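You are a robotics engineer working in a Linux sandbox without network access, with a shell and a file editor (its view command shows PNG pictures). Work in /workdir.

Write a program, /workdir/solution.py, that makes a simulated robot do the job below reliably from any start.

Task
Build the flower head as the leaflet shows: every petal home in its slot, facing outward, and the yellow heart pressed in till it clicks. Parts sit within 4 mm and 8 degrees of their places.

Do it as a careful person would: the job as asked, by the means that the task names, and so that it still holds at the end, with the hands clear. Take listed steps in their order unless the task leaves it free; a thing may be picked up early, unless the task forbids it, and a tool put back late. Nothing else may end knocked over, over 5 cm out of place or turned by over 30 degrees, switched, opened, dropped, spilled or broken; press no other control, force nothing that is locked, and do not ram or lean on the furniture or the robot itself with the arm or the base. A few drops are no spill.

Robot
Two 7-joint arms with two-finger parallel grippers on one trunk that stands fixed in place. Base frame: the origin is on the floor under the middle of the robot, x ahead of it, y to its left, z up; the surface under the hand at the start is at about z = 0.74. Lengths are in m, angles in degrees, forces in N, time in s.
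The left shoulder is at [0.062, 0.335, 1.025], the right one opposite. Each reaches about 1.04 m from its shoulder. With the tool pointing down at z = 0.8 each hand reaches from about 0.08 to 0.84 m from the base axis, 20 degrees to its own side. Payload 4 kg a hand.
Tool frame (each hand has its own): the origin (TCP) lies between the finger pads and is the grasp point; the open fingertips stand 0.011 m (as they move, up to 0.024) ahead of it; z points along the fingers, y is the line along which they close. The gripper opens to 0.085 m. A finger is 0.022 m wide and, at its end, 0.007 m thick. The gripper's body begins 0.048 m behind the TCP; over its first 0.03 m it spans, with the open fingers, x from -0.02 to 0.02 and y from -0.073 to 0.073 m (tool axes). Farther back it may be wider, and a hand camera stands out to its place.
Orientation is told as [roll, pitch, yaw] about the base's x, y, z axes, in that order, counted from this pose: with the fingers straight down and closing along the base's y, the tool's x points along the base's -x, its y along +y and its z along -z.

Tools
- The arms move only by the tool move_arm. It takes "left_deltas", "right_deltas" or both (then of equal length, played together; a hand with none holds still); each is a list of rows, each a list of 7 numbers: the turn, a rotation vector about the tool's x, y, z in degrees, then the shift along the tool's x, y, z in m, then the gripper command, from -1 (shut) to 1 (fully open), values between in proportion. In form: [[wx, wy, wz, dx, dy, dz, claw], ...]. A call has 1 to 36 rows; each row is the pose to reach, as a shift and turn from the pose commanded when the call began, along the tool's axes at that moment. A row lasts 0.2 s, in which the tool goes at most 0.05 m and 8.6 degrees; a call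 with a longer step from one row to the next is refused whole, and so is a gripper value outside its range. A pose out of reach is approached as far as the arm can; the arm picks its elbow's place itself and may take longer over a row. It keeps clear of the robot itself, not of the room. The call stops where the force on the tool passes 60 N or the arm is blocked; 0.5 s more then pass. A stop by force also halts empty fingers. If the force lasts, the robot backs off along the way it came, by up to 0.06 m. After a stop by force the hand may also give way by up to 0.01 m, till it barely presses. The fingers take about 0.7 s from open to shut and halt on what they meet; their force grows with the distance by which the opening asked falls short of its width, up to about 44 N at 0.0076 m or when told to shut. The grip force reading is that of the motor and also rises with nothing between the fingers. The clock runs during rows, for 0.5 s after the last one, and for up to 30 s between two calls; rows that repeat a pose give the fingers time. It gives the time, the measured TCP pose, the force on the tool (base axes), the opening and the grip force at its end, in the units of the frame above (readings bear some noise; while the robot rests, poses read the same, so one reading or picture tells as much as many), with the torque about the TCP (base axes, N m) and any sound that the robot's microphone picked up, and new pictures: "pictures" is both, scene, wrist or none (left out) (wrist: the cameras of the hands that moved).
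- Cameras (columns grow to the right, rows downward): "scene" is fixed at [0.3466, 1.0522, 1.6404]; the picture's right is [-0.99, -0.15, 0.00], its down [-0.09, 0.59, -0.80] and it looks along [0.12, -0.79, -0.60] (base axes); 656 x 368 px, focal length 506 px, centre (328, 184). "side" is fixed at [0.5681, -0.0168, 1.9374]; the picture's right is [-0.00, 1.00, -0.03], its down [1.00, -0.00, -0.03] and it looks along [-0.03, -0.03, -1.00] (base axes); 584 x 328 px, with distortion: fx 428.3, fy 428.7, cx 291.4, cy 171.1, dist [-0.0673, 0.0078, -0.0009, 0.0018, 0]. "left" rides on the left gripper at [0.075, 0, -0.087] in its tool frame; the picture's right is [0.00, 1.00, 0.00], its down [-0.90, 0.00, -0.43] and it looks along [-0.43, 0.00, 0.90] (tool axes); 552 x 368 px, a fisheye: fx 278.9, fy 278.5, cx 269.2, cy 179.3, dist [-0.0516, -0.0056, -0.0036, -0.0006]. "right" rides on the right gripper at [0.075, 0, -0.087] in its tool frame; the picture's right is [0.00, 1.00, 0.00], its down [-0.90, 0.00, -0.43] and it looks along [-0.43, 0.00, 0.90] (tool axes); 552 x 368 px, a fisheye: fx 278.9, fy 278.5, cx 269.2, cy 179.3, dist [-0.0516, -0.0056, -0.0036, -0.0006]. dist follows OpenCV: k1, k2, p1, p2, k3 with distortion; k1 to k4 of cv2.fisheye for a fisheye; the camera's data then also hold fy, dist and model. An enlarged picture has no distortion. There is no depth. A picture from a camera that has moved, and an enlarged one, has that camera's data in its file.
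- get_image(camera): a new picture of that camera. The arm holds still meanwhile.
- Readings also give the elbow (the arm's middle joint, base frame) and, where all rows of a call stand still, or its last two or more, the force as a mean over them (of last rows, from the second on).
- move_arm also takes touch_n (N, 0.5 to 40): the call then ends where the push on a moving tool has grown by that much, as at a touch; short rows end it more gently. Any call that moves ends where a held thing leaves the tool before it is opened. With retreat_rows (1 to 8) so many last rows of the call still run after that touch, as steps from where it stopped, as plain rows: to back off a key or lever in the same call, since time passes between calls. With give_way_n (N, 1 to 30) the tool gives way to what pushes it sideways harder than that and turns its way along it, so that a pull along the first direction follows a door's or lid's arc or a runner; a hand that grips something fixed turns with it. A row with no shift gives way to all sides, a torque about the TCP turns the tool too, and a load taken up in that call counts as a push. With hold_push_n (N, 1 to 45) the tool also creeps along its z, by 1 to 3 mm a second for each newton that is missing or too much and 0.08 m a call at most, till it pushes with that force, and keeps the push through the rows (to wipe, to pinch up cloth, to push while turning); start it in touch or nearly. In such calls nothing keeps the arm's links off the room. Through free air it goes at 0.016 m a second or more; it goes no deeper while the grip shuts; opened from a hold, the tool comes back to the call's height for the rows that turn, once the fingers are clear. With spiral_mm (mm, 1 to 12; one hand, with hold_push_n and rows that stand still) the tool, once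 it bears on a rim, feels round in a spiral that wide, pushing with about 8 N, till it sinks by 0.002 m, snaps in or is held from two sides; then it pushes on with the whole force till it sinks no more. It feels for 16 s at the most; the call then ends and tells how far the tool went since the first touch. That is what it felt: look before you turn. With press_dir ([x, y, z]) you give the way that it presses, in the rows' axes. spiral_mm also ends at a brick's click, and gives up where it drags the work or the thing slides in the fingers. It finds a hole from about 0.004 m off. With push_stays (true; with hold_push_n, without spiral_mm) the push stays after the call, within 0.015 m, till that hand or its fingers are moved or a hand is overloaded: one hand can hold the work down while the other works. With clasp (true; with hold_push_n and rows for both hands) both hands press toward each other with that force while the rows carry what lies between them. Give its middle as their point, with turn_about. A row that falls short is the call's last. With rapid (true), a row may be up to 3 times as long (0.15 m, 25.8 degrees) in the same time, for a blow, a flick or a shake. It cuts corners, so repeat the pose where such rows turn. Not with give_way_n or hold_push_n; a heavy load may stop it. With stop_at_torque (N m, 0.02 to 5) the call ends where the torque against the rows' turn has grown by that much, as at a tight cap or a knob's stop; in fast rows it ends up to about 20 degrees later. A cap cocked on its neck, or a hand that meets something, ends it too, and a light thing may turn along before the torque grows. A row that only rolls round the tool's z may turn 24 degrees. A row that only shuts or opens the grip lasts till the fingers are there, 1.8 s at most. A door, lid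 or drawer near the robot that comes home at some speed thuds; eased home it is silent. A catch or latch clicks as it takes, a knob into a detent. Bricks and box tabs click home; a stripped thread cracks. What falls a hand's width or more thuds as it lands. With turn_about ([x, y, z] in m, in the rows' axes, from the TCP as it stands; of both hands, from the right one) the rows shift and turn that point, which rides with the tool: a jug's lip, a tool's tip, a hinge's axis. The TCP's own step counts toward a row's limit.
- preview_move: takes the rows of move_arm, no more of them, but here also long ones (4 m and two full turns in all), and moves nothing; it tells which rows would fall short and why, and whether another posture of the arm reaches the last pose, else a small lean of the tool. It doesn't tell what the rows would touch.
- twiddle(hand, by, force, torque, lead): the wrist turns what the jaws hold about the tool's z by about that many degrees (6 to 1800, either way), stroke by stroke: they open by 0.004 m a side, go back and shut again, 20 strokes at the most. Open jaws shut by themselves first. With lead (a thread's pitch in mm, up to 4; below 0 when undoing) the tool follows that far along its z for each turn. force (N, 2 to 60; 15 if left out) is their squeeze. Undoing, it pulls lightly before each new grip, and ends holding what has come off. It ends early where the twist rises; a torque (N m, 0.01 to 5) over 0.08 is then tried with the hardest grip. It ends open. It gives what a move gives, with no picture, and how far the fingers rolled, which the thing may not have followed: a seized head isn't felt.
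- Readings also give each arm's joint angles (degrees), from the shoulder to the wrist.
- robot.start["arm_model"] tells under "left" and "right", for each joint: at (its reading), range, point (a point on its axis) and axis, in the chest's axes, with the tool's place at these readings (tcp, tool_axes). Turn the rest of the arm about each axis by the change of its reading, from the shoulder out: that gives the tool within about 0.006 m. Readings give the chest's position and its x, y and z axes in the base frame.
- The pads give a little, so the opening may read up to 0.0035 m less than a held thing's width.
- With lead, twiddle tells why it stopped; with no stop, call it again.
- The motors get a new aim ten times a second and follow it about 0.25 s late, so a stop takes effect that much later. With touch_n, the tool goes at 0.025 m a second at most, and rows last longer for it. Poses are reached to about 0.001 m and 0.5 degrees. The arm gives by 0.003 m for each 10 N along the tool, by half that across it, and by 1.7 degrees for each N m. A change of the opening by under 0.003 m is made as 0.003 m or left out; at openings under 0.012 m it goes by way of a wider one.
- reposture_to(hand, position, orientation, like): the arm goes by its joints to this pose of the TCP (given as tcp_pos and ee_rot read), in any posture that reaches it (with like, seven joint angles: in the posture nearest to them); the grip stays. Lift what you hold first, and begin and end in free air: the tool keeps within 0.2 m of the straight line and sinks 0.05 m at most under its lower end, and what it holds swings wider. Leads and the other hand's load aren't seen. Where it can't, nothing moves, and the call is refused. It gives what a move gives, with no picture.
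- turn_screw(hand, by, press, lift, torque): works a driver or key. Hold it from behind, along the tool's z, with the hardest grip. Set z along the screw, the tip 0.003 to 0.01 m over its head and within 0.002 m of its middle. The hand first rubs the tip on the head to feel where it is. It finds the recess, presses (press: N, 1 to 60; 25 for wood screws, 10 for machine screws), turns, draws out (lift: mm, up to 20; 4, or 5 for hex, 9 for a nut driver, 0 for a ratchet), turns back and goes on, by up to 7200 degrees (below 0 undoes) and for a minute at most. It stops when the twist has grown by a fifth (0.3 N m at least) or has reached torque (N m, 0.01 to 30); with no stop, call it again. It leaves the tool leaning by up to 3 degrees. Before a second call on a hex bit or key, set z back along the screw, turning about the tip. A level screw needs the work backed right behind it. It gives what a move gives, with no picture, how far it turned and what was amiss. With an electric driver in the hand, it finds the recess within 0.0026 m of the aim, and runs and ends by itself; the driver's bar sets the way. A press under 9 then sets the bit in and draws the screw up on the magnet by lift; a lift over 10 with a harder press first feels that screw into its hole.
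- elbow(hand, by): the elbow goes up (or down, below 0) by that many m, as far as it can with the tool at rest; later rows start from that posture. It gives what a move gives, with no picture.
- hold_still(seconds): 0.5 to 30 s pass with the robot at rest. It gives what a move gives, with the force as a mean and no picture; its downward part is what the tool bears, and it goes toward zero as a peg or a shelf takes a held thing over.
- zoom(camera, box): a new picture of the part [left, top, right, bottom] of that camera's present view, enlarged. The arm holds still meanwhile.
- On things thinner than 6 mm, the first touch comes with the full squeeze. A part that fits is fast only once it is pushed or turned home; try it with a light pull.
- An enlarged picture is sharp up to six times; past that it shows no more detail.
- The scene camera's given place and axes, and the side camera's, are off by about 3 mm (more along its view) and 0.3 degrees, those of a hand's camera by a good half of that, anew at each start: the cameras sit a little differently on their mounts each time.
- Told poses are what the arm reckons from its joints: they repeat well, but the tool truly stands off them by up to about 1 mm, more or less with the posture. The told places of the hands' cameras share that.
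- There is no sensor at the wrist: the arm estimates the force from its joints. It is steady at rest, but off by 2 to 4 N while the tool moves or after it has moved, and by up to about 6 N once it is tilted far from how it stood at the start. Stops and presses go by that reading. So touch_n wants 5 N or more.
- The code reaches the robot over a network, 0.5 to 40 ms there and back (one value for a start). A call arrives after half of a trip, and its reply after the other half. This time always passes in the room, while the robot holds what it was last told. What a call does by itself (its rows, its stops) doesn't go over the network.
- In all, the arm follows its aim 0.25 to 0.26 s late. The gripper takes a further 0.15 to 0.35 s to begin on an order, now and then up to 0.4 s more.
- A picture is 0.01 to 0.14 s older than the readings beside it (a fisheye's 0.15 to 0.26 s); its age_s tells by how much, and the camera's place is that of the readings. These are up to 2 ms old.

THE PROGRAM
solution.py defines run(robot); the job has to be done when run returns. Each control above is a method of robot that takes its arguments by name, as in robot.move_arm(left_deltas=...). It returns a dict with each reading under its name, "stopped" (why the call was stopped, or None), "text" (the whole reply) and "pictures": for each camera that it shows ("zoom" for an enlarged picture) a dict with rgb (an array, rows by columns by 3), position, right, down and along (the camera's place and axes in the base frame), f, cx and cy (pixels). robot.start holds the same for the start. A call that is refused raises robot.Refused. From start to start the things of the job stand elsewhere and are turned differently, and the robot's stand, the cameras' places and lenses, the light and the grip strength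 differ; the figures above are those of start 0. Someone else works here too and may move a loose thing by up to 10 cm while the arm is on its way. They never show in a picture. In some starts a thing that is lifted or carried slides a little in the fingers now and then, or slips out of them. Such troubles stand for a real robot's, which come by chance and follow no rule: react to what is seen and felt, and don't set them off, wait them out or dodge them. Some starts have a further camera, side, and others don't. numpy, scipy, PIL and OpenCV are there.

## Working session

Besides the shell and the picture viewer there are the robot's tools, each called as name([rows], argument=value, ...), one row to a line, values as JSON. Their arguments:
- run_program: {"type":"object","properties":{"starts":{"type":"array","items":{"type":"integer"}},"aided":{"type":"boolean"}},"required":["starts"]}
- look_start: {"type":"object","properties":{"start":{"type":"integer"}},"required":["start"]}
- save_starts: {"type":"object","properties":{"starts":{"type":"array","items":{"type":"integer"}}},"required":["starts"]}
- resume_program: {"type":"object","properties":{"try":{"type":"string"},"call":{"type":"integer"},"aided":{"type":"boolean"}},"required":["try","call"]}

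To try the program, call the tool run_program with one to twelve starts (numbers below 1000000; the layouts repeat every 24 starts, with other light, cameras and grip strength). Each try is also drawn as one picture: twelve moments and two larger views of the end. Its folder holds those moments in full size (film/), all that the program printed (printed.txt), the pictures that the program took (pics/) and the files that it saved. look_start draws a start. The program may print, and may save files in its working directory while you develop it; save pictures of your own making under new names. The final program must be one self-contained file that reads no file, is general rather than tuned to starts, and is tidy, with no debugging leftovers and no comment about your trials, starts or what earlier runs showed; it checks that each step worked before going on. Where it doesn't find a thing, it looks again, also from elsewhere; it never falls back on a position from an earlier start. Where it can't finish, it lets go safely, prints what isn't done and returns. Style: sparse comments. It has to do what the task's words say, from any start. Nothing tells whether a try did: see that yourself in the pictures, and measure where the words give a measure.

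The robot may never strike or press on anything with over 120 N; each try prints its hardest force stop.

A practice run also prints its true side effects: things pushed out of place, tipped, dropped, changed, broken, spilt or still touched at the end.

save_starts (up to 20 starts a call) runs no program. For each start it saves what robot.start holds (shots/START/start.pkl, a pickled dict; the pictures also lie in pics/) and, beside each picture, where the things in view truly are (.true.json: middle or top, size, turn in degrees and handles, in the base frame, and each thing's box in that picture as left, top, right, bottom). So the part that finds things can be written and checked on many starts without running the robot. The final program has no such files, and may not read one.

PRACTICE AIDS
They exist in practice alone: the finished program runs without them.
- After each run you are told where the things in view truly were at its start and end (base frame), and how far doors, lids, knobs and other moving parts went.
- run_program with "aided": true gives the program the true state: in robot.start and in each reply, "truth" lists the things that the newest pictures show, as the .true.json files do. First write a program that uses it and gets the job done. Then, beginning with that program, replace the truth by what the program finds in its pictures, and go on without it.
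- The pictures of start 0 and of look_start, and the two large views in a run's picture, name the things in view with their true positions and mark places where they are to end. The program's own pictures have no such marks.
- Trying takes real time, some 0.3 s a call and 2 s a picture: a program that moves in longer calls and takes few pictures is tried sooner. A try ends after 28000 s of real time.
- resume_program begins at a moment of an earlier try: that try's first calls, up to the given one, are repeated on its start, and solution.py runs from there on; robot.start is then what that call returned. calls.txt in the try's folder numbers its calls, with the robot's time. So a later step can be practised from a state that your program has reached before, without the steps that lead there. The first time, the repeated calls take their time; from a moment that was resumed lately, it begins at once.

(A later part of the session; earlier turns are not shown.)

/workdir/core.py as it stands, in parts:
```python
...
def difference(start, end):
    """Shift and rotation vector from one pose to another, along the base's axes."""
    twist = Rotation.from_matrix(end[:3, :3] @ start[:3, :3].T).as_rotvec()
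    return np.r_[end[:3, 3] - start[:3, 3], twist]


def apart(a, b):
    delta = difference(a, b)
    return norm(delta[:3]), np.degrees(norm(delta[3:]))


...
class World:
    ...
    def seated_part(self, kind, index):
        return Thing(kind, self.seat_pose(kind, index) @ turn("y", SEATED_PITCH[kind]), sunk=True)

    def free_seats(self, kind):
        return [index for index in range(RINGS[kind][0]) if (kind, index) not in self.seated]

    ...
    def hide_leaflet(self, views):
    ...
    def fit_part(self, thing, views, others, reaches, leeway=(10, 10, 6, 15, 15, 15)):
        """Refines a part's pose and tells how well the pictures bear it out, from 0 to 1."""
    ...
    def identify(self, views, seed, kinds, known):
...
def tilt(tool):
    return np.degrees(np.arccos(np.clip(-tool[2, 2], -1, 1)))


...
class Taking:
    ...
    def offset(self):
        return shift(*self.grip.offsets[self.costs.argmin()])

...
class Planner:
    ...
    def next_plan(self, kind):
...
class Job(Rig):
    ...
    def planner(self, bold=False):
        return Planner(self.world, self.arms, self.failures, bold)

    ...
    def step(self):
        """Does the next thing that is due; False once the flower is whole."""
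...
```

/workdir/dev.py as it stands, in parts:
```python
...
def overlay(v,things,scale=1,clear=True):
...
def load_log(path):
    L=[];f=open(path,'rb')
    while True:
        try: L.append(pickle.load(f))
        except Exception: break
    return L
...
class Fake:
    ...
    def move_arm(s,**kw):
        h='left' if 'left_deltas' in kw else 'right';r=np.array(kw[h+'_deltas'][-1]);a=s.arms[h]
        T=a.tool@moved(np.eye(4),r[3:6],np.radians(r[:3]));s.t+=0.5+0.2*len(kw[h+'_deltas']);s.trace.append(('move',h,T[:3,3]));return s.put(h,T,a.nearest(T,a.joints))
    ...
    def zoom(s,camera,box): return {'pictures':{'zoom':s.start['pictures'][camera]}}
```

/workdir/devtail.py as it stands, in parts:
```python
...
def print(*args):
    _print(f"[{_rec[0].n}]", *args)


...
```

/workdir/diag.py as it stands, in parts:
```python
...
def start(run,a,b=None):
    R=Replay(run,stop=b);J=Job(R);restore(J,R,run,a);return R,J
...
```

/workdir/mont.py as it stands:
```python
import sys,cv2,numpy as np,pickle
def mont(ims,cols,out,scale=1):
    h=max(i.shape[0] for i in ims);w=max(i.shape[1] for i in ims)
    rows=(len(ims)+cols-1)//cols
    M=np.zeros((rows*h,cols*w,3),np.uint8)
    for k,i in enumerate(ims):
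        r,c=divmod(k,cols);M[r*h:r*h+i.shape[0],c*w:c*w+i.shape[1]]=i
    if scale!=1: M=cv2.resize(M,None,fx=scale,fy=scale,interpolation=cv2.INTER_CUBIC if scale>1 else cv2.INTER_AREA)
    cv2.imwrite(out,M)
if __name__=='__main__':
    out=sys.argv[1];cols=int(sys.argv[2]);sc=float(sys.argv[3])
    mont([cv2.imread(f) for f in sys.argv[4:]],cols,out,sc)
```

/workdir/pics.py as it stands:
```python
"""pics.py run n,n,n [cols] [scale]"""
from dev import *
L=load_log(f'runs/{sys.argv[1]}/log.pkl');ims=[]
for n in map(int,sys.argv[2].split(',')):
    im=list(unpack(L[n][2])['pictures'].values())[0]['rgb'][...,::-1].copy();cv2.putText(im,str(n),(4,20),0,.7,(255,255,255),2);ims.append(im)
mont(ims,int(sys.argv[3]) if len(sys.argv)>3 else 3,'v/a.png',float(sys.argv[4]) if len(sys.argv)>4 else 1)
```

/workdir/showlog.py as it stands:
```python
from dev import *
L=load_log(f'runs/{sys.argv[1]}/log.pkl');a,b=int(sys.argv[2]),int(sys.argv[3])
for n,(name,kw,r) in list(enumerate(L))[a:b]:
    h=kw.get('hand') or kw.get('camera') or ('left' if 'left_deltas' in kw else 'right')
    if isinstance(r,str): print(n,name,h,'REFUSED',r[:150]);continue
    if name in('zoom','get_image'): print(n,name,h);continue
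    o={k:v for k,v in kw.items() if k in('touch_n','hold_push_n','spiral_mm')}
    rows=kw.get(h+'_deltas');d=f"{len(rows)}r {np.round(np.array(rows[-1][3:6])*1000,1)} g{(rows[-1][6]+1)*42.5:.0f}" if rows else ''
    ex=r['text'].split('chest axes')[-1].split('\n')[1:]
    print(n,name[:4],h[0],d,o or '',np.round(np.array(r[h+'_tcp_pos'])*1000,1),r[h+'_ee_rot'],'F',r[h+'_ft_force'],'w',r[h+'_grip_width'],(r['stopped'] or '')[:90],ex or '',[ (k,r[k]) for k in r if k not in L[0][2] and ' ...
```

View /workdir/v/a.png

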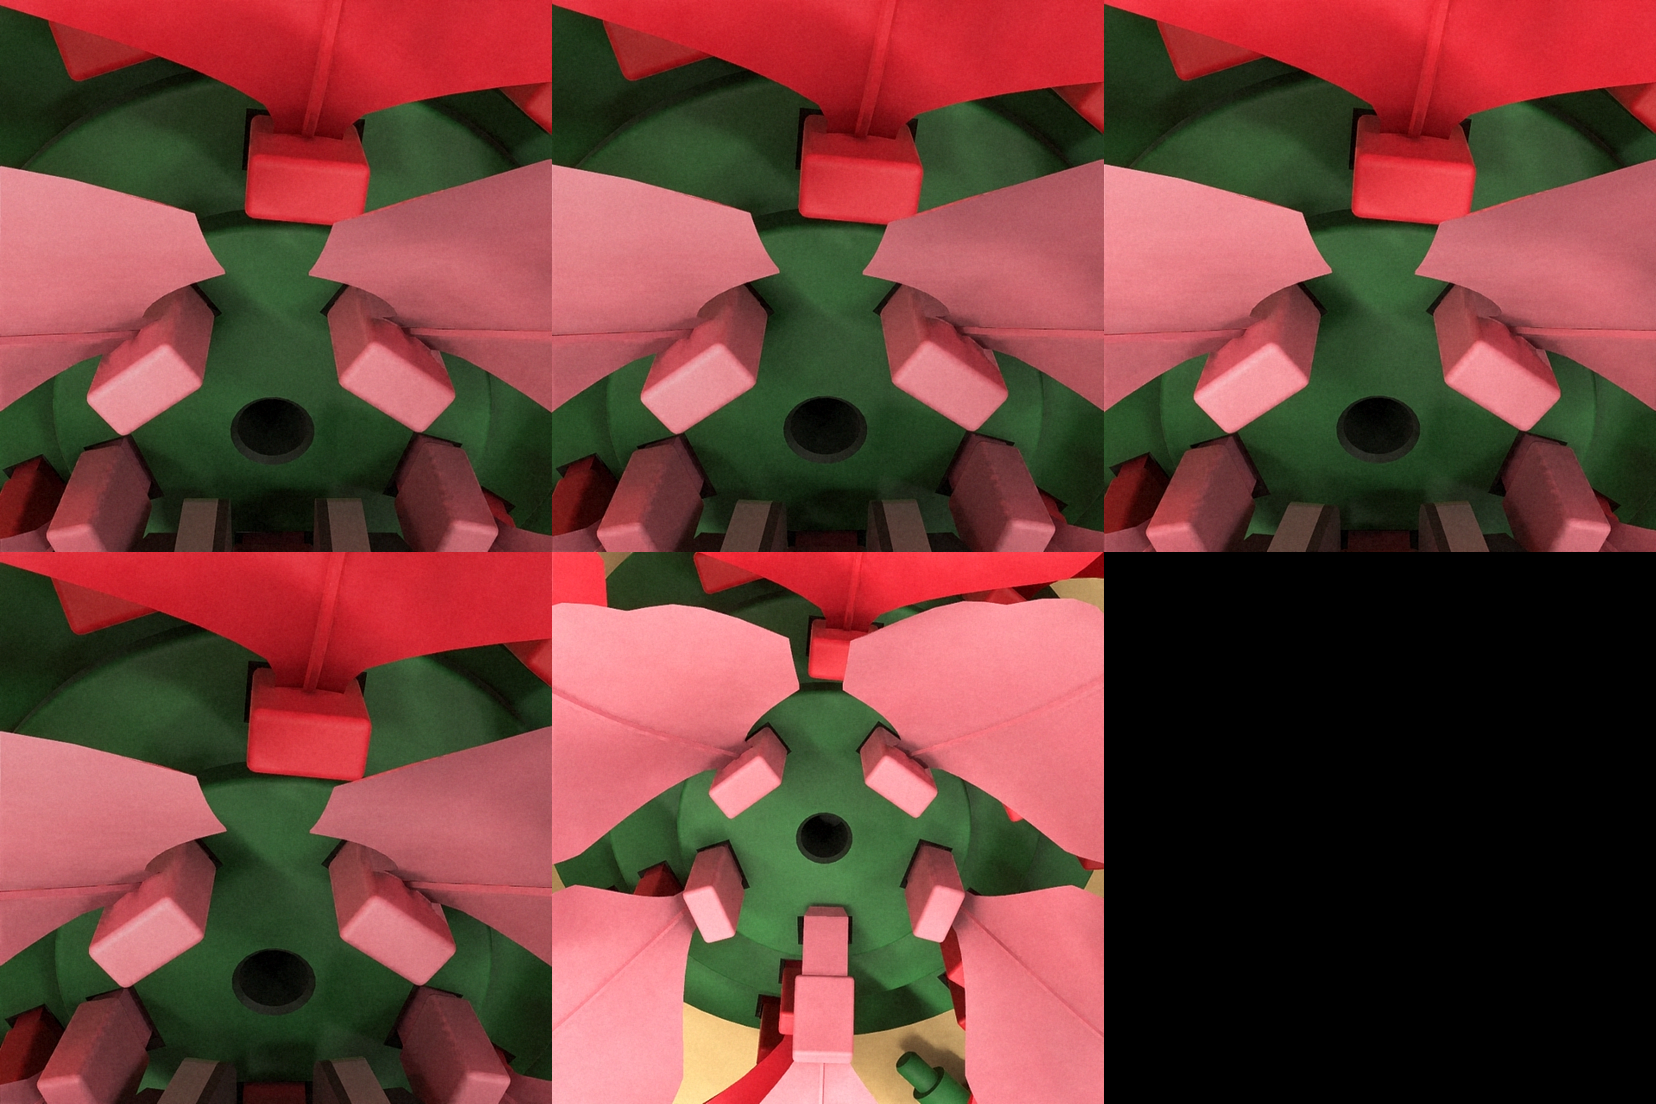

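```bash
cd /workdir; cat > solution.py <<'EOF'
import numpy as np, cv2
def run(robot):
    h = "right" if robot.start["right_grip_width"] < 0.03 else "left"
    o = "left" if h == "right" else "right"
    def go(g, d=(0, 0, 0)):
        r = robot.move_arm(**{h + "_deltas": [[0, 0, 0, *d, g / 42.5 - 1]]})
        print(g, d, r["time_s"], r[h + "_grip_width"], r[h + "_gripper_force"], r[h + "_tcp_pos"], r[h + "_ft_force"], r[h + "_torque"])
        robot.zoom(camera=h, box=[200, 190, 340, 330])
        robot.zoom(camera=o, box=[190, 200, 350, 360])
    go(0)
    go(17)
    go(17, (0, 0, -0.01))
    go(17, (0, 0, -0.01))
    go(17, (0, 0, -0.02))
    go(17, (0, 0, -0.03))
EOF
```

```text
(no output)
```

resume_program(try="026_start35", call=626)

```text
start 35: the program ran to its end; ended at 1365 s after 18 calls; force stops 0; side effects: none; picture: runs/028_start35/film.png
truly, at the start (base frame, m): flower hub middle [0.418, 0.061, 0.792], turned -82.0 degrees; large flower petal middle [0.387, 0.448, 0.748], turned -19.0 degrees; large flower petal middle [0.51, 0.381, 0.774], turned -90.0 degrees; large flower petal middle [0.623, 0.381, 0.774], turned -90.0 degrees; large flower petal middle [0.397, 0.287, 0.774], turned -90.0 degrees; large flower petal middle [0.51, 0.287, 0.774], turned -90.0 degrees; large flower petal middle [0.623, 0.287, 0.774], turned -90.0 degrees; large flower petal middle [0.623, 0.193, 0.774], turned -90.0 degrees; medium flower petal middle [0.535, -0.21, 0.783], turned -90.0 degrees; medium flower petal middle [0.535, -0.299, 0.783], turned -90.0 degrees; medium flower petal middle [0.535, -0.388, 0.783], turned -90.0 degrees; medium flower petal middle [0.635, -0.21, 0.783], turned -90.0 degrees; medium flower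 petal middle [0.635, -0.299, 0.783], turned -90.0 degrees; medium flower petal middle [0.635, -0.388, 0.783], turned -90.0 degrees; small flower petal middle [0.371, -0.07, 0.751], turned 75.0 degrees; small flower petal middle [0.481, -0.242, 0.755], turned -48.0 degrees
truly, at the end (base frame, m): flower hub middle [0.416, 0.056, 0.792], turned -83.0 degrees; large flower petal middle [0.425, 0.153, 0.833], turned 85.0 degrees; large flower petal middle [0.45, -0.035, 0.833], turned -70.0 degrees; large flower petal middle [0.508, 0.026, 0.833], turned -18.0 degrees; large flower petal middle [0.498, 0.109, 0.833], turned 33.0 degrees; large flower petal middle [0.366, -0.027, 0.833], turned -121.0 degrees; large flower petal middle [0.32, 0.044, 0.833], turned -173.0 degrees; large flower petal middle [0.346, 0.124, 0.833], turned 136.0 degrees; medium flower petal middle [0.484, 0.028, 0.849], turned -23.0 degrees; medium flower petal middle [0.474, 0.101, 0.849], turned 37.0 degrees; medium flower petal middle [0.426, -0.017, 0.849], turned -83.0 degrees; medium flower petal middle [0.358, 0.011, 0.849], turned -143.0 degrees; medium flower petal middle [0.348, 0.084, 0.849], turned 157.0 degrees; medium flower petal middle [0.407, 0.129, 0.849], turned 97.0 degrees; small flower petal middle [0.396, 0.098, 0.861], turned 115.0 degrees; small flower petal middle [0.45, 0.088, 0.861], turned 42.0 degrees
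0 (0, 0, 0) 1355.6 0.0127 28.7 [0.4263, 0.0666, 0.866] [-3.5, -0.3, 3.0] [0.19, -0.08, 0.03]
17 (0, 0, 0) 1361.3 0.016 0.0 [0.4264, 0.0663, 0.8665] [-3.7, -1.3, 3.7] [0.27, -0.11, 0.04]
17 (0, 0, -0.01) 1362.2 0.0168 0.0 [0.4264, 0.0653, 0.8764] [-0.1, -0.1, 0.1] [-0.01, -0.03, 0.01]
17 (0, 0, -0.01) 1363.2 0.0168 0.1 [0.4245, 0.0642, 0.8854] [0.7, 1.2, 1.2] [-0.14, 0.32, -0.1]
17 (0, 0, -0.02) 1364.0 0.0168 0.0 [0.4219, 0.0619, 0.9051] [-0.5, -0.1, 0.8] [0.05, -0.02, -0.04]
17 (0, 0, -0.03) 1364.8 0.0168 0.0 [0.4179, 0.0588, 0.9348] [0.3, -0.8, 0.9] [0.24, 0.06, -0.06]
```

```bash
cd /workdir; python3 - <<'EOF'
import cv2,glob,numpy as np
f=sorted(glob.glob('runs/028_start35/pics/*zoom*.png'))
ims=[cv2.resize(cv2.convertScaleAbs(cv2.imread(x),alpha=1.8),(460,460)) for x in f[-12:]]
cv2.imwrite('v/a.png',np.vstack([np.hstack(ims[0:8:2]),np.hstack(ims[1:8:2]),np.hstack([ims[8],ims[9],ims[10],ims[11]])]))
EOF
```

```text
(no output)
```

View /workdir/v/a.png

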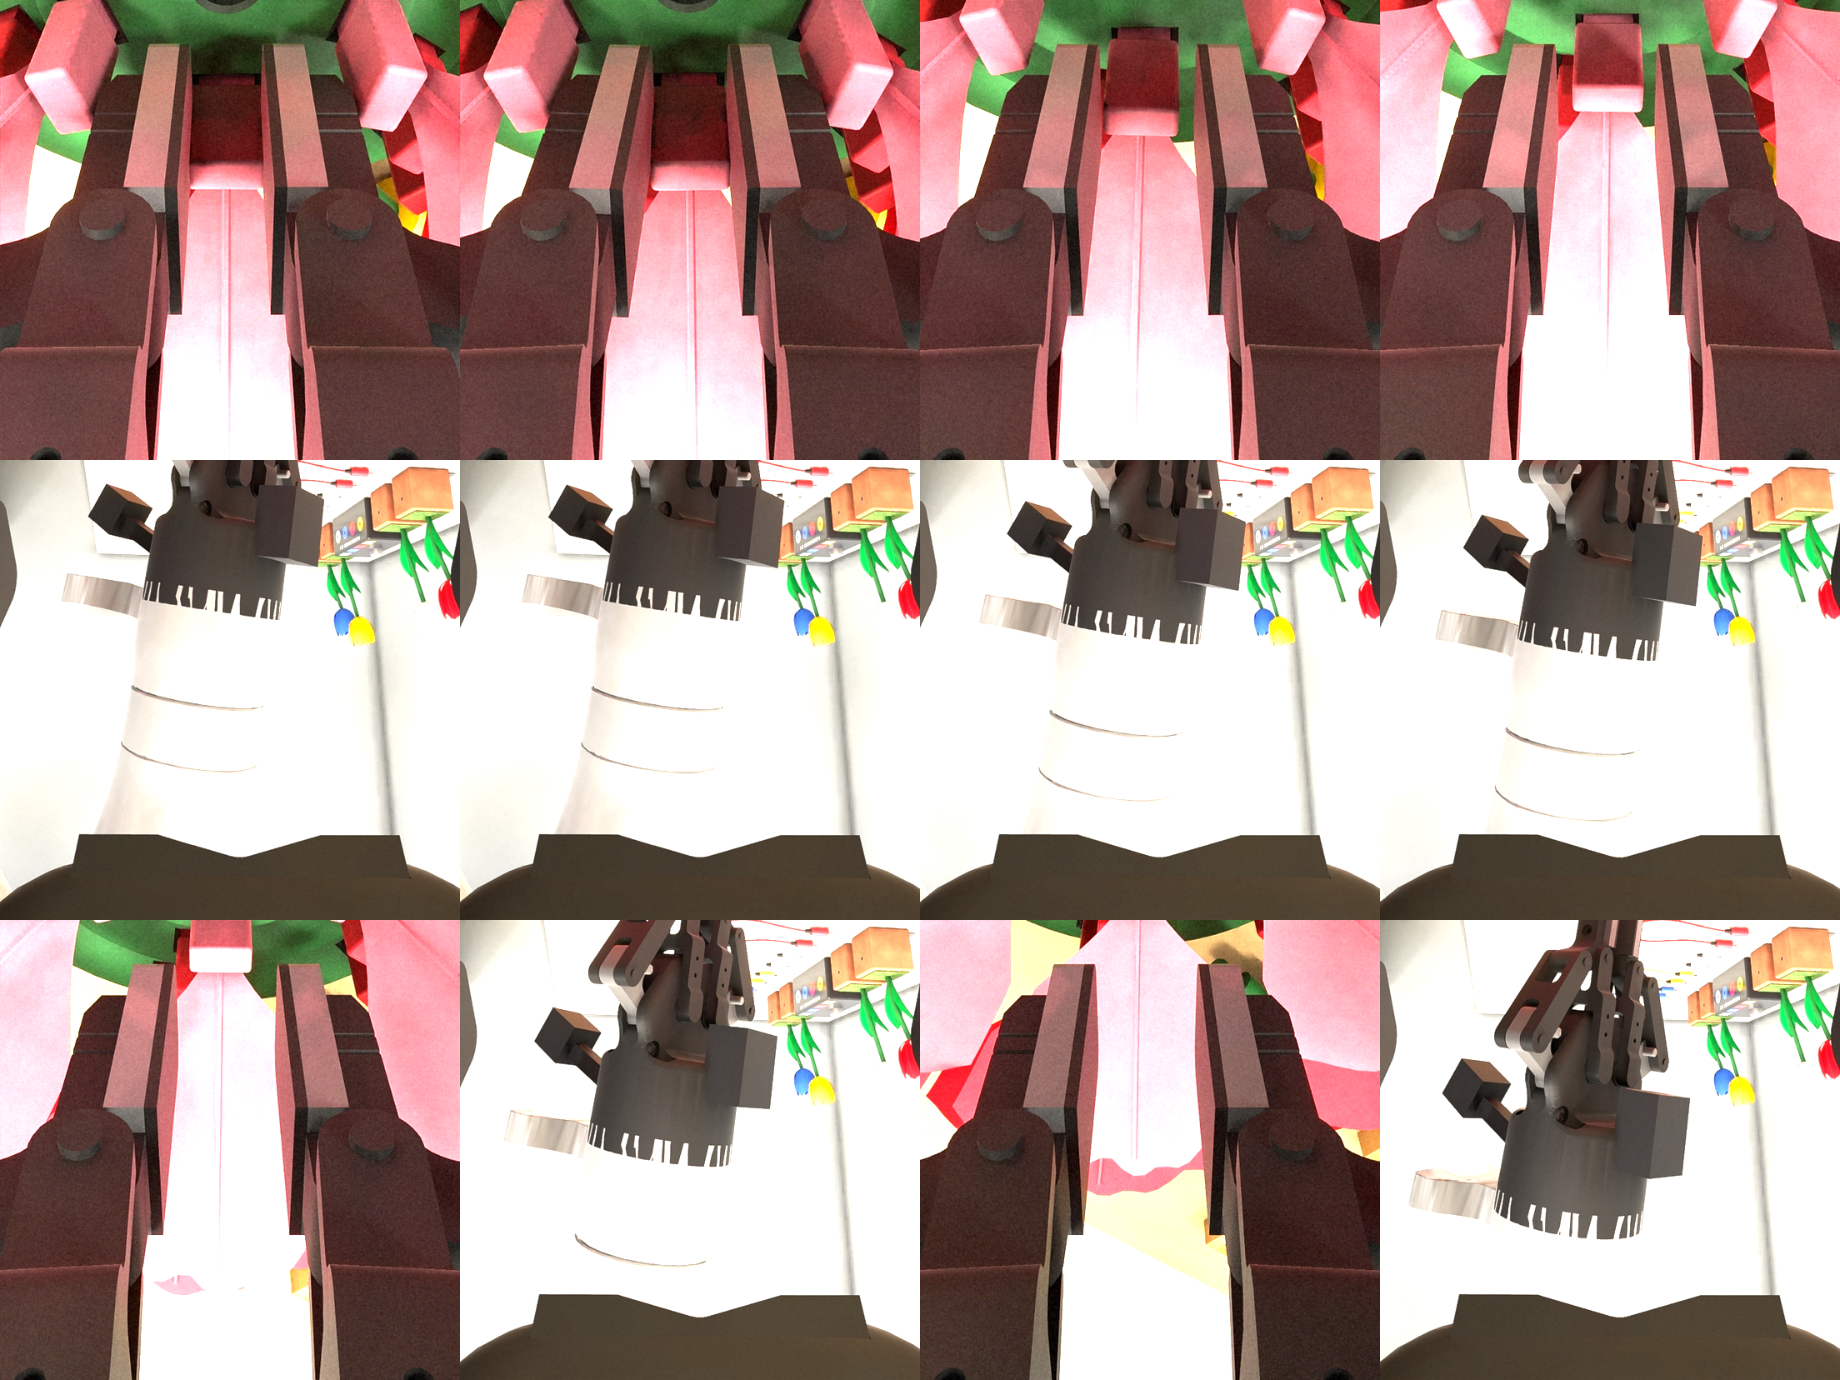

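```bash
cd /workdir; cat dev.py | head -80; cat t26.py; tail -22 runs/026_start35/printed.txt | cut -c1-330
```

```text
import os
os.environ['OMP_NUM_THREADS']=os.environ['OPENBLAS_NUM_THREADS']='1'
import glob,pickle,time,sys,types
import numpy as np,cv2
from mont import mont
np.set_printoptions(precision=3,suppress=True,linewidth=170)
src=''.join(open(f).read() for f in sorted(glob.glob('/workdir/src/*.py')))
if open('/workdir/core.py').read()!=src:
    open(f'/workdir/core{os.getpid()}.tmp','w').write(src);os.replace(f'/workdir/core{os.getpid()}.tmp','/workdir/core.py')
from core import *
import core
DOWNP=turn('y',180)
def toolpose(r,h): return shift(*r[h+'_tcp_pos'])@turn('xyz',*r[h+'_ee_rot'])@DOWNP
CAM=shift(0.075,0,-0.087);CAM[:3,:3]=np.array([[0,1,0],[-0.9032,0,-0.4293],[-0.4293,0,0.9032]]).T
def load_survey(path):
    S=pickle.load(open(path,'rb'));mounts={'left':np.eye(4),'right':np.eye(4)};V={}
    for n,r in S[1:]:
        h=n.split('_')[1];v=View(list(r['pictures'].values())[0],mounts[h]);v.grippers=[(v.told@inv(CAM),0.085)];V[n]=v
    return S[0][1],V,mounts
def overlay(v,things,scale=1,clear=True):
    im=cv2.resize(v.picture['rgb'][...,::-1],None,fx=scale,fy=scale,interpolation=cv2.INTER_CUBIC)
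    for t in things:
        for e in t.shape.edges:
            u=(v.project(apply(t.pose,e[:2]))+.5)*scale-.5
            if np.abs(u).max()<3000: cv2.line(im,tuple(map(int,u[0]*16)),tuple(map(int,u[1]*16)),[(255,255,0),(255,0,0),(0,0,0),(255,0,255),(0,255,255),(0,255,255)][t.kind],1,cv2.LINE_AA,4)
    if clear:
        c,_=cv2.findContours(cv2.resize(v.clear,None,fx=scale,fy=scale),cv2.RETR_LIST,cv2.CHAIN_APPROX_NONE);cv2.drawContours(im,c,-1,(0,160,255),1)
    return im
def load_log(path):
    L=[];f=open(path,'rb')
    while True:
        try: L.append(pickle.load(f))
        except Exception: break
    return L
def unpack(r):
    if not isinstance(r,dict) or not r.get('pictures'): return r
    r=dict(r);r['pictures']={k:{**p,'rgb':cv2.imdecode(p['rgb'],1)} for k,p in r['pictures'].items()};return r
class Diverged(BaseException): pass
class Replay:
    class Refused(Exception): pass
    def __init__(s,run,strict=True,stop=None):
        s.log=load_log(f'/workdir/runs/{run}/log.pkl');s.start=unpack(s.log[0][2]);s.n=0;s.last=s.start;s.stop=stop;s.strict=strict
    def __getattr__(s,name):
        def call(**kw):
            s.n+=1
            if s.n>=len(s.log) or s.n==s.stop: raise Diverged('end')
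            n,k,r=s.log[s.n]
            if n!=name: raise Diverged(f'{s.n}: {name} instead of {n}')
            if isinstance(r,str): raise s.Refused(r)
            s.last=unpack(r);return s.last
        return call
class Fake:
    """kinematic stand-in without pictures"""
    class Refused(Exception): pass
    def __init__(s,start):
        s.start=start;s.state=dict(start);s.arms={h:Arm(h,start) for h in('left','right')};s.t=0;s.trace=[]
    def put(s,h,T,q):
        s.state=dict(s.state);s.state[h+'_tcp_pos']=T[:3,3].tolist();s.state[h+'_ee_rot']=Rotation.from_matrix((T@DOWN)[:3,:3]).as_euler('xyz',degrees=True).tolist();s.state[h+'_joint angles']=list(q);s.arms[h].read(s.state);return s.state
    def move_arm(s,**kw):
        h='left' if 'left_deltas' in kw else 'right';r=np.array(kw[h+'_deltas'][-1]);a=s.arms[h]
        T=a.tool@moved(np.eye(4),r[3:6],np.radians(r[:3]));s.t+=0.5+0.2*len(kw[h+'_deltas']);s.trace.append(('move',h,T[:3,3]));return s.put(h,T,a.nearest(T,a.joints))
    def reposture_to(s,hand,position,orientation,like):
        d=np.abs(np.array(like)-s.arms[hand].joints).max();s.t+=1+d/40;s.trace.append(('repo',hand,np.array(position),np.round(like),round(d)));return s.put(hand,shift(*position)@turn('xyz',*orientation)@DOWN,like)
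    def get_image(s,camera): return {'pictures':{camera:s.start['pictures'][camera]}}
    def zoom(s,camera,box): return {'pictures':{'zoom':s.start['pictures'][camera]}}
from diag import *
run,a=sys.argv[1],int(sys.argv[2])
R,J=start(run,a)
J.fingers=lambda arm,o:(setattr(arm,'opening',float(o)),J.move(arm,arm.aim))
V=[]
idf=World.identify
def identify(s,views,seed,kinds,known):
    r=idf(s,views,seed,kinds,known);print('identify',seed,kinds,r and (r.kind,r.middle));return r
World.identify=identify
fp=World.find_parts
def find_parts(s,views):
    V[:]=views;r=fp(s,views);print("unexplained",r);return r
World.find_parts=find_parts
J.step()
print([(t.kind,t.middle) for t in J.world.loose])
p=np.array(eval(sys.argv[3]))
ims=[]
for n,v in enumerate(V):
    im=overlay(v,[]);u=v.project(p);cv2.circle(im,tuple(map(int,u)),14,(255,0,0),1)
    hid=sample(grow(v.cover([t for t in J.world.things if t.kind!=HUB]),1),u)
    cv2.putText(im,f"{n} sees{int(v.sees(p))} y{sample(v.masks['yellow'],u)} hid{hid} hub{sample(v.draw(J.world.hub),u)}",(4,20),0,.7,(255,255,255),2);ims.append(im)
mont(ims,4,'v/a.png',0.85)
[605] PICK right small petal False block 10 0 52 [6. 0. 3.] 3.6 True
[622] hover True 0.93 97.0 [ 1.4  0.   0.8  0.1 -0.2  0.6]
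[627] in [-0.6 -0.   0.1]
[633]    home? False (2, 3) 1 0.2 [ 0.7  0.1 -2.7  1.4  3.7  1.3]
[644]    home? False (2, 3) 3 0.15 [-0.4 -0.1 -0.7  0.8  4.3  2.5]
[644] Setback: a small petal isn't home.
[684] unexplained [array([425., -15., 771.])] missing [2]
[684] found {3: 1} [(3, [490.0, 183.0, 764.0], [89.0, 0.0, 79.0])]
[684] Setback: no small petal to take.
[724] unexplained [] missing [2]
[724] found {3: 1} [(3, [490.0, 183.0, 764.0], [89.0, 0.0, 80.0])]
[724] Setback: no small petal to take.
[764] unexplained [] missing [2]
[764] found {3: 1} [(3, [490.0, 183.0, 764.0], [89.0, 0.0, 79.0])]
[764] Setback: no small petal to take.
[804] unexplained [] missing [2]
[804] found {3: 1} [(3, [490.0, 183.0, 764.0], [89.0, 0.0, 79.0])]
[804] Setback: no small petal to take.
[844] unexplained [] missing [2]
[844] found {3: 1} [(3, [490.0, 183.0, 764.0], [89.0, 0.0, 80.0])]
[844] Not finished: no small petal that can be taken is in sight. Seats still empty: {'large petal': 0, 'medium petal': 0, 'small petal': 1, 'heart': 1}.
cpu 137 calls 846 refused 1
```

```bash
cd /workdir; cat > t30.py <<'EOF'
from diag import *
run,a=sys.argv[1],int(sys.argv[2])
R,J=start(run,a)
V=[]
cu=J.close_ups
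def close_ups(*x,**k):
    r=cu(*x,**k);V[:]=r;return r
J.close_ups=close_ups
try: J.step()
except Setback as e: print(e)
w=J.world;idx=w.free_seats(2)[0];th=w.seated_part(2,idx)
print(th.middle,R.n)
w.hide_leaflet(V)
t0=time.time();f=w.identify(V,th.middle,[2],w.things);print(time.time()-t0)
if f: print(f.kind,f.sunk,f.middle,(difference(np.eye(4),inv(th.pose)@f.pose)*np.repeat([1000,57.3],3)).round(1),w.fit_part(f,V,w.things,(3,2,2)))
mont([overlay(v,[f] if f else []) for v in V],3,'v/a.png',1)
if f:
    w.loose.append(f);t0=time.time();p=J.planner().next_plan(2);print(p and (p.arm.name,p.grip.hold,p.grip.lean,p.cost,p.direct,p.offset[:3,3],tilt(p.tool)),time.time()-t0)
pickle.dump((V,f),open('v/lean.pkl','wb'))
EOF
python3 t30.py 026_start35 616
```

```text
a small petal isn't home
[0.454 0.089 0.881] 644
1.079637050628662
```

View /workdir/v/a.png

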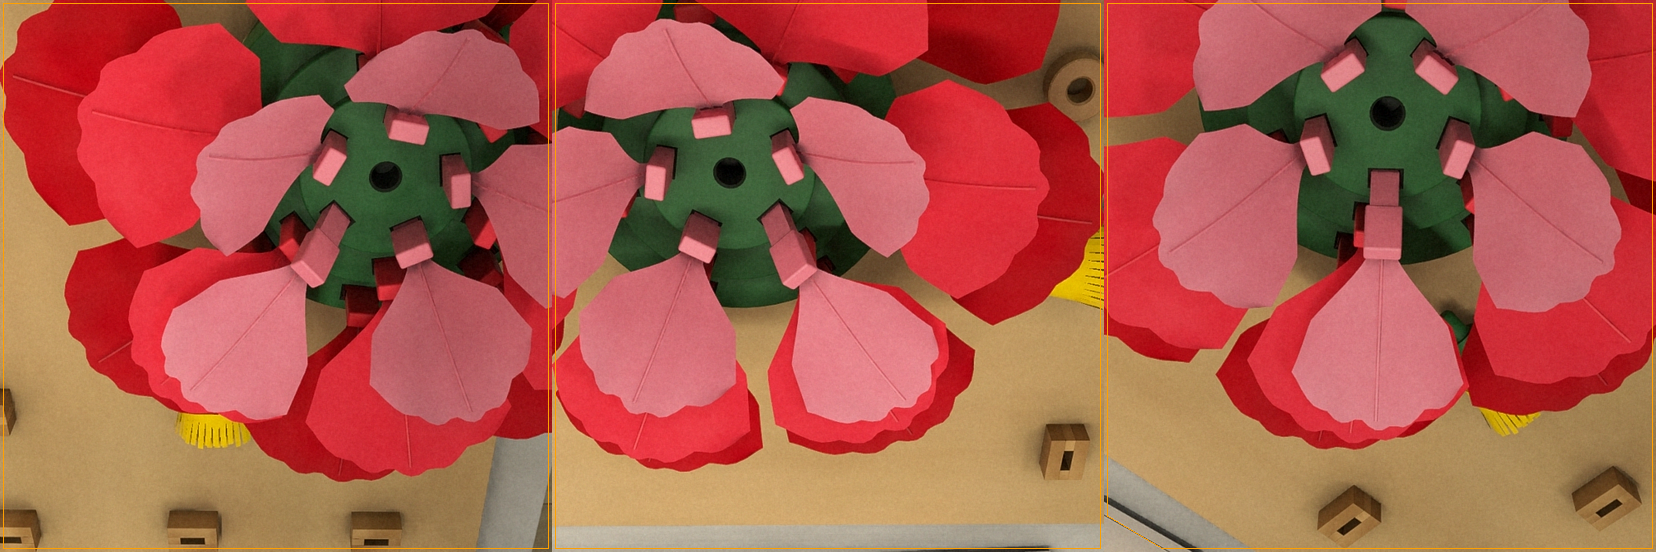

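```bash
cd /workdir; for d in runs/01[5-9]* runs/02[0-6]*; do [ -f $d/printed.txt ] && n=$(grep -c "slipped" $d/printed.txt) && echo $d $n; done; grep -h -A2 "slipped" runs/02[0-6]*/printed.txt | cut -c1-260 | head -60; cat runs/026_start50/printed.txt | cut -c1-250 | grep -v "hover True\|\] in \[" | tail -42
```

```text
runs/015_start4 2
runs/016_start8 1
runs/021_start0 1
runs/021_start32 1
runs/026_start50 2
[419] Setback: a part slipped out of the fingers.
[460] found Counter({2: 5, 1: 2, 3: 1}) [(3, [423.0, -190.0, 772.0]), (2, [450.0, -256.0, 770.0]), (1, [584.0, 21.0, 861.0]), (2, [373.0, -363.0, 754.0]), (2, [506.0, 169.0, 759.0]), (2, [495.0, -542.0, 752.0])]
[460] PICK left medium petal False block 0 0 40 [7.5 0.  0. ] 2.9 True
--
[492] Setback: a part slipped out of the fingers.
[533] found Counter({2: 4, 3: 1, 1: 1}) [(3, [514.0, 214.0, 770.0]), (1, [630.0, 197.0, 763.0]), (2, [468.0, -363.0, 757.0]), (2, [709.0, 33.0, 758.0])]
[533] PICK right medium petal False block 0 0 47 [7.5 0.  0. ] 4.2 True
--
[543] Setback: a part slipped out of the fingers.
[585] unexplained [] missing []
[585] found {3: 1, 2: 3} [(3, [625.0, -71.0, 762.0], [137.0, 0.0, 78.0]), (2, [378.0, -408.0, 760.0], [58.0, -0.0, 53.0]), (2, [299.0, -265.0, 759.0], [131.0, 2.0, 68.0]), (2, [298.0, -420.0, 756.0], [169.0, 0.0, 73.0])]
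--
[622] Setback: a part slipped out of the fingers.
[664] unexplained [] missing []
[664] found {3: 1, 2: 2} [(3, [625.0, -71.0, 763.0], [137.0, 0.0, 79.0]), (2, [289.0, -376.0, 758.0], [119.0, 2.0, 68.0]), (2, [299.0, -265.0, 758.0], [131.0, 3.0, 68.0])]
[60] PICK left heart True head 15 0 14 [ 0.   0.  -1.5] 5.9 False
[88] Setback: the heart isn't where it was laid.
[126] unexplained [] missing []
[126] found {0: 7, 1: 6, 3: 1, 2: 5} [(3, [624.0, -70.0, 763.0], [137.0, 0.0, 78.0]), (1, [277.0, -83.0, 753.0], [-22.0, 0.0, 41.0]), (0, [707.0, 297.0, 756.0], [-8.0, 0.0, 34.0]), (2, [471.0, -315.0, 760.0], [84.0, 0.0, 53.0]), (2, [449.0, -124.0, 7
[126] PICK left large petal False block 40 0 6 [-6.   0.   1.5] 2.7 True
[152] PICK right large petal True block -10 0 11 [6.  0.  1.5] 3.2 True
[180] PICK left large petal True block 0 0 1 [ 7.5  0.  -1.5] 2.9 True
[208] PICK left large petal True block -10 0 11 [6.  0.  1.5] 2.4 True
[232] PICK left large petal True block -10 0 11 [7.5 0.  1.5] 1.8 True
[256] PICK left large petal True block -10 0 11 [7.5 0.  1.5] 1.9 True
[282] PICK left large petal True block -10 0 12 [7.5 0.  1.5] 1.7 True
[315]    home? True (0, 6) 3 0.94 [ 1.2 -0.3 -1.8  0.2  0.4  0.2]
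[315] PICK right medium petal False block 0 4 42 [7.5 0.  0. ] 3.7 True
[344] PICK right medium petal True block -10 0 12 [7.5 0.  1.5] 2.1 True
[368] PICK right medium petal True block -10 0 12 [7.5 0.  1.5] 2.1 True
[394] PICK right medium petal True block -10 0 12 [7.5 0.  1.5] 2.1 True
[418] PICK right medium petal True block -10 0 12 [7.5 0.  1.5] 2.1 True
[444] PICK right medium petal True block 0 0 2 [7.5 0.  0. ] 2.7 True
[479] PICK right small petal False block 0 0 53 [7.5 0.  4.5] 1.9 True
[505] PICK left small petal False block 10 0 52 [6.  0.  1.5] 3.2 True
[533] PICK right small petal False block 10 0 57 [7.5 0.  0. ] 5.9 True
[543] Setback: a part slipped out of the fingers.
[585] unexplained [] missing []
[585] found {3: 1, 2: 3} [(3, [625.0, -71.0, 762.0], [137.0, 0.0, 78.0]), (2, [378.0, -408.0, 760.0], [58.0, -0.0, 53.0]), (2, [299.0, -265.0, 759.0], [131.0, 2.0, 68.0]), (2, [298.0, -420.0, 756.0], [169.0, 0.0, 73.0])]
[585] PICK left small petal False block 0 0 53 [7.5 0.  6. ] 4.9 True
[611] PICK right small petal False block 90 0 17 [0.  0.  1.5] 6.0 False
[622] Setback: a part slipped out of the fingers.
[664] unexplained [] missing []
[664] found {3: 1, 2: 2} [(3, [625.0, -71.0, 763.0], [137.0, 0.0, 79.0]), (2, [289.0, -376.0, 758.0], [119.0, 2.0, 68.0]), (2, [299.0, -265.0, 758.0], [131.0, 3.0, 68.0])]
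[664] PICK left small petal False block 10 0 58 [6. 0. 3.] 6.4 True
[680] look_down FAILED
[680] hub again
[690] Setback: the hub has been moved.
[747] unexplained [array([425., -70., 757.])] missing []
[747] found {3: 1, 2: 1} [(3, [625.0, -71.0, 762.0], [137.0, 0.0, 78.0]), (2, [299.0, -265.0, 755.0], [131.0, 2.0, 66.0])]
[747] PICK right small petal False block 105 0 39 [-4.5  0.   3. ] 8.9 False
[775] laid
[775] PICK left small petal False block 10 0 52 [6. 0. 3.] 4.0 True
[812] PICK right heart False head 20 8 58 [ 0.   0.  -1.5] 3.0 True
[839] press 17 True
[852] The flower head is built.
cpu 220 calls 856 refused 0
```

```bash
cd /workdir; cat > t31.py <<'EOF'
from dev import *
for run in sys.argv[1:]:
    S=[(n,pickle.loads(d)) for n,d in load_log(f'runs/{run}/states.pkl')];last=None;out=[];first=None
    for n,s in S:
        h=s['world'].hub
        if h is None: continue
        if first is None: first=h.pose
        if last is not None:
            d,a=apart(last,h.pose)
            if d>0.004 or a>3: out.append((n,round(d*1000),round(a)))
        last=h.pose
    print(run,out,'total',np.round(np.array(apart(first,last))*[1000,1]))
EOF
python3 t31.py $(ls runs | grep '^02[136]'); python3 showlog.py 026_start50 664 692 | cut -c1-200; ls runs/026_start50
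```

```text
021_start0 [(605, 4, 0)] total [5. 0.]
021_start11 [] total [1. 1.]
021_start32 [] total [1. 1.]
021_start34 [(611, 5, 0), (665, 4, 1)] total [11.  1.]
021_start6 [] total [5. 1.]
023_start25 [(610, 4, 1)] total [3. 0.]
023_start26 [] total [4. 1.]
023_start27 [(632, 5, 0)] total [6. 0.]
023_start28 [] total [4. 1.]
023_start29 [] total [3. 2.]
023_start31 [] total [3. 1.]
026_start24 [(568, 4, 0)] total [4. 0.]
026_start30 [(591, 6, 0)] total [6. 0.]
026_start33 [(674, 5, 0)] total [4. 1.]
026_start35 [] total [6. 1.]
026_start49 [] total [5. 0.]
026_start50 [(690, 194, 27)] total [192.  27.]
026_start52 [(495, 8, 6)] total [12.  6.]
026_start56 [(622, 5, 1)] total [4. 3.]
664 get_image right
665 repo r   [ 250.2 -560.1 1080.6] [-0.1, 0.3, 140.2] F [0.9, 0.7, -0.3] w 0.0852   
666 move r 2r [0. 0. 0.] g85  [ 250.2 -560.  1080.5] [0.0, 0.3, 140.2] F [1.0, 0.7, -0.3] w 0.0852   
667 repo l   [ 257.5 -313.4  929.7] [4.5, 57.8, 122.6] F [5.5, -3.2, 0.4] w 0.0852   
668 move l 3r [-35.1  -1.8  22.1] g85  [ 256.8 -313.1  888.6] [4.5, 57.8, 122.6] F [4.9, -2.5, -0.6] w 0.0852   
669 move l 5r [-68.9  -3.4  43.4] g85  [ 256.6 -313.6  806.5] [4.5, 57.8, 122.6] F [5.2, -2.8, -0.3] w 0.0852   
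670 zoom left
671 move l 1r [-0.  0.  0.] g29  [ 256.6 -313.5  806.5] [4.5, 57.8, 122.6] F [5.1, -2.9, -0.5] w 0.0291   
672 move l 2r [ 0.2  0.9 14.6] g29  [ 261.9 -325.1  799.1] [1.2, 57.4, 119.2] F [3.4, -3.4, -0.6] w 0.0291   
673 move l 9r [ 0.  0. 40.] g29 {'touch_n': 9} [ 277.2 -354.3  777.2] [1.2, 57.4, 119.3] F [5.0, -2.0, -0.9] w 0.0291   
674 move l 1r [ 0.  0. -0.] g0  [ 277.5 -354.4  778.3] [0.3, 57.3, 118.5] F [5.4, -1.4, -0.5] w 0.0132   
675 move l 2r [ 6.7  0.1 -4.3] g0  [ 277.1 -354.2  785.8] [0.4, 57.2, 118.6] F [4.4, -2.5, -2.4] w 0.0132   
676 move l 7r [ 86.5   0.7 -55.5] g0  [ 277.6 -355.4  888.9] [0.4, 57.3, 118.6] F [4.4, -3.8, -0.5] w 0.0132   
677 move l 3r [ 94.1   0.8 -60.4] g0  [ 277.5 -354.9 1001. ] [0.4, 57.2, 118.5] F [5.5, -2.4, -1.3] w 0.0129   
678 repo l   [ 396.3   64.  1000.1] [0.0, -10.0, -107.7] F [1.3, -0.6, -1.7] w 0.0129   
679 move l 2r [0.7 0.  4. ] g0  [396.9  64.  995.9] [0.0, -10.0, -107.7] F [1.0, -3.1, -0.5] w 0.0129   
680 zoom left
681 get_image left
682 repo r   [ 254.2  -70.3 1061.5] [0.1, -23.1, 45.1] F [1.8, 0.5, -0.4] w 0.0852   
683 move r 2r [0. 0. 0.] g85  [ 254.2  -70.3 1061.5] [0.1, -23.2, 45.1] F [1.8, 0.5, -0.4] w 0.0852   
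684 get_image right
685 repo r   [ 365.6 -127.8 1061.3] [-0.1, -23.1, 80.2] F [1.2, 1.1, 0.2] w 0.0852   
686 move r 2r [-0. -0.  0.] g85  [ 365.4 -127.6 1061.1] [-0.1, -23.1, 80.2] F [1.3, 1.2, 0.3] w 0.0852   
687 get_image right
688 repo r   [ 490.2 -111.1 1061.3] [0.1, -23.0, 114.7] F [-0.7, 0.8, 0.6] w 0.0852   
689 move r 2r [-0.  0.  0.] g85  [ 490.2 -111.6 1061.6] [0.0, -23.0, 115.0] F [0.0, 0.9, 1.1] w 0.0852   
690 get_image right
691 repo r   [ 250.3 -560.  1080.4] [-0.2, 0.2, 139.7] F [1.9, 1.5, 0.1] w 0.0852   
calls.txt
film
film.png
log.pkl
pics
printed.txt
solution.py
states.pkl
```

```bash
cd /workdir; python3 showlog.py 026_start50 611 630 | cut -c1-200;  python3 pics.py 026_start50 610,617,654,656,680,681,684,690 4 0.8
```

```text
611 zoom left
612 repo r   [ 310.2 -422.2  929.9] [0.3, -16.7, 168.9] F [0.6, 0.5, -0.3] w 0.0852   
613 move r 3r [13.3 -0.3 44.5] g85  [ 310.4 -422.3  883.3] [0.3, -16.8, 169.3] F [2.1, 0.7, -0.4] w 0.0852   
614 move r 4r [14.5 -0.3 48.4] g85  [ 310.2 -421.9  833.4] [0.3, -16.7, 169.4] F [0.2, 0.1, 0.8] w 0.0852   
615 zoom right
616 move r 1r [-0.  0.  0.] g29  [ 310.2 -422.   833.5] [0.3, -16.7, 169.4] F [0.3, 0.0, 0.9] w 0.0291   
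617 move r 2r [ 0.6  1.2 15.5] g29  [ 306.2 -422.5  817.6] [0.3, -16.9, 168.9] F [1.2, 1.1, 1.0] w 0.0291   
618 move r 8r [ 0.  0. 40.] g29 {'touch_n': 9} [ 294.6 -420.3  779.9] [0.2, -16.9, 168.9] F [2.0, 2.2, 0.4] w 0.0291   
619 move r 1r [ 0.  0. -0.] g0  [ 295.2 -421.   779.8] [0.5, -16.4, 168.8] F [1.4, 1.9, 0.4] w 0.0129   
620 move r 2r [-2.3  0.1 -7.7] g0  [ 295.3 -421.   787.6] [0.5, -16.4, 168.8] F [0.4, 1.4, -0.6] w 0.0129   
621 move r 6r [-27.5   0.8 -91.1] g0  [ 294.5 -420.6  883.3] [0.8, -16.9, 168.8] F [-0.2, 0.5, 0.3] w 0.0063   
622 move r 2r [-13.5   0.4 -44.7] g0  [ 295.2 -420.9  889.4] [0.8, -16.8, 168.9] F [0.1, 0.1, -0.1] w 0.0 stopped in row 1 (right hand): the held thing left the tool; the commanded pose is now the ['s
623 move r 2r [-11.7   0.5 -38.9] g0  [ 295.1 -420.7  930.7] [0.8, -16.8, 168.9] F [-0.3, -0.3, -0.7] w 0.0   
624 repo r   [ 250.5 -560.3 1079.7] [-0.1, 0.1, 140.1] F [0.6, 1.5, 0.1] w 0.0   
625 move r 2r [0. 0. 0.] g0  [ 250.4 -560.4 1079.8] [0.0, 0.1, 140.1] F [0.5, 1.6, 0.1] w 0.0   
626 repo l   [ 352.9   98.6 1059.9] [0.0, 34.9, 166.4] F [1.4, -2.4, -1.1] w 0.0852   
627 move l 2r [0. 0. 0.] g85  [ 353.    98.5 1059.8] [0.0, 34.9, 166.3] F [1.8, -2.2, -1.1] w 0.0852   
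628 get_image left
629 repo l   [ 483.8  138.5 1059.8] [0.2, 37.8, 166.3] F [3.0, -3.5, -0.4] w 0.0852   Traceback (most recent call last):
  File "/workdir/pics.py", line 5, in <module>
    im=list(unpack(L[n][2])['pictures'].values())[0]['rgb'][...,::-1].copy();cv2.putText(im,str(n),(4,20),0,.7,(255,255,255),2);ims.append(im)
       ~~~~~~~~~~~~~~~~~~~~~~~~~~~~~~~~~~~~~~~~~~^^^
IndexError: list index out of range
```

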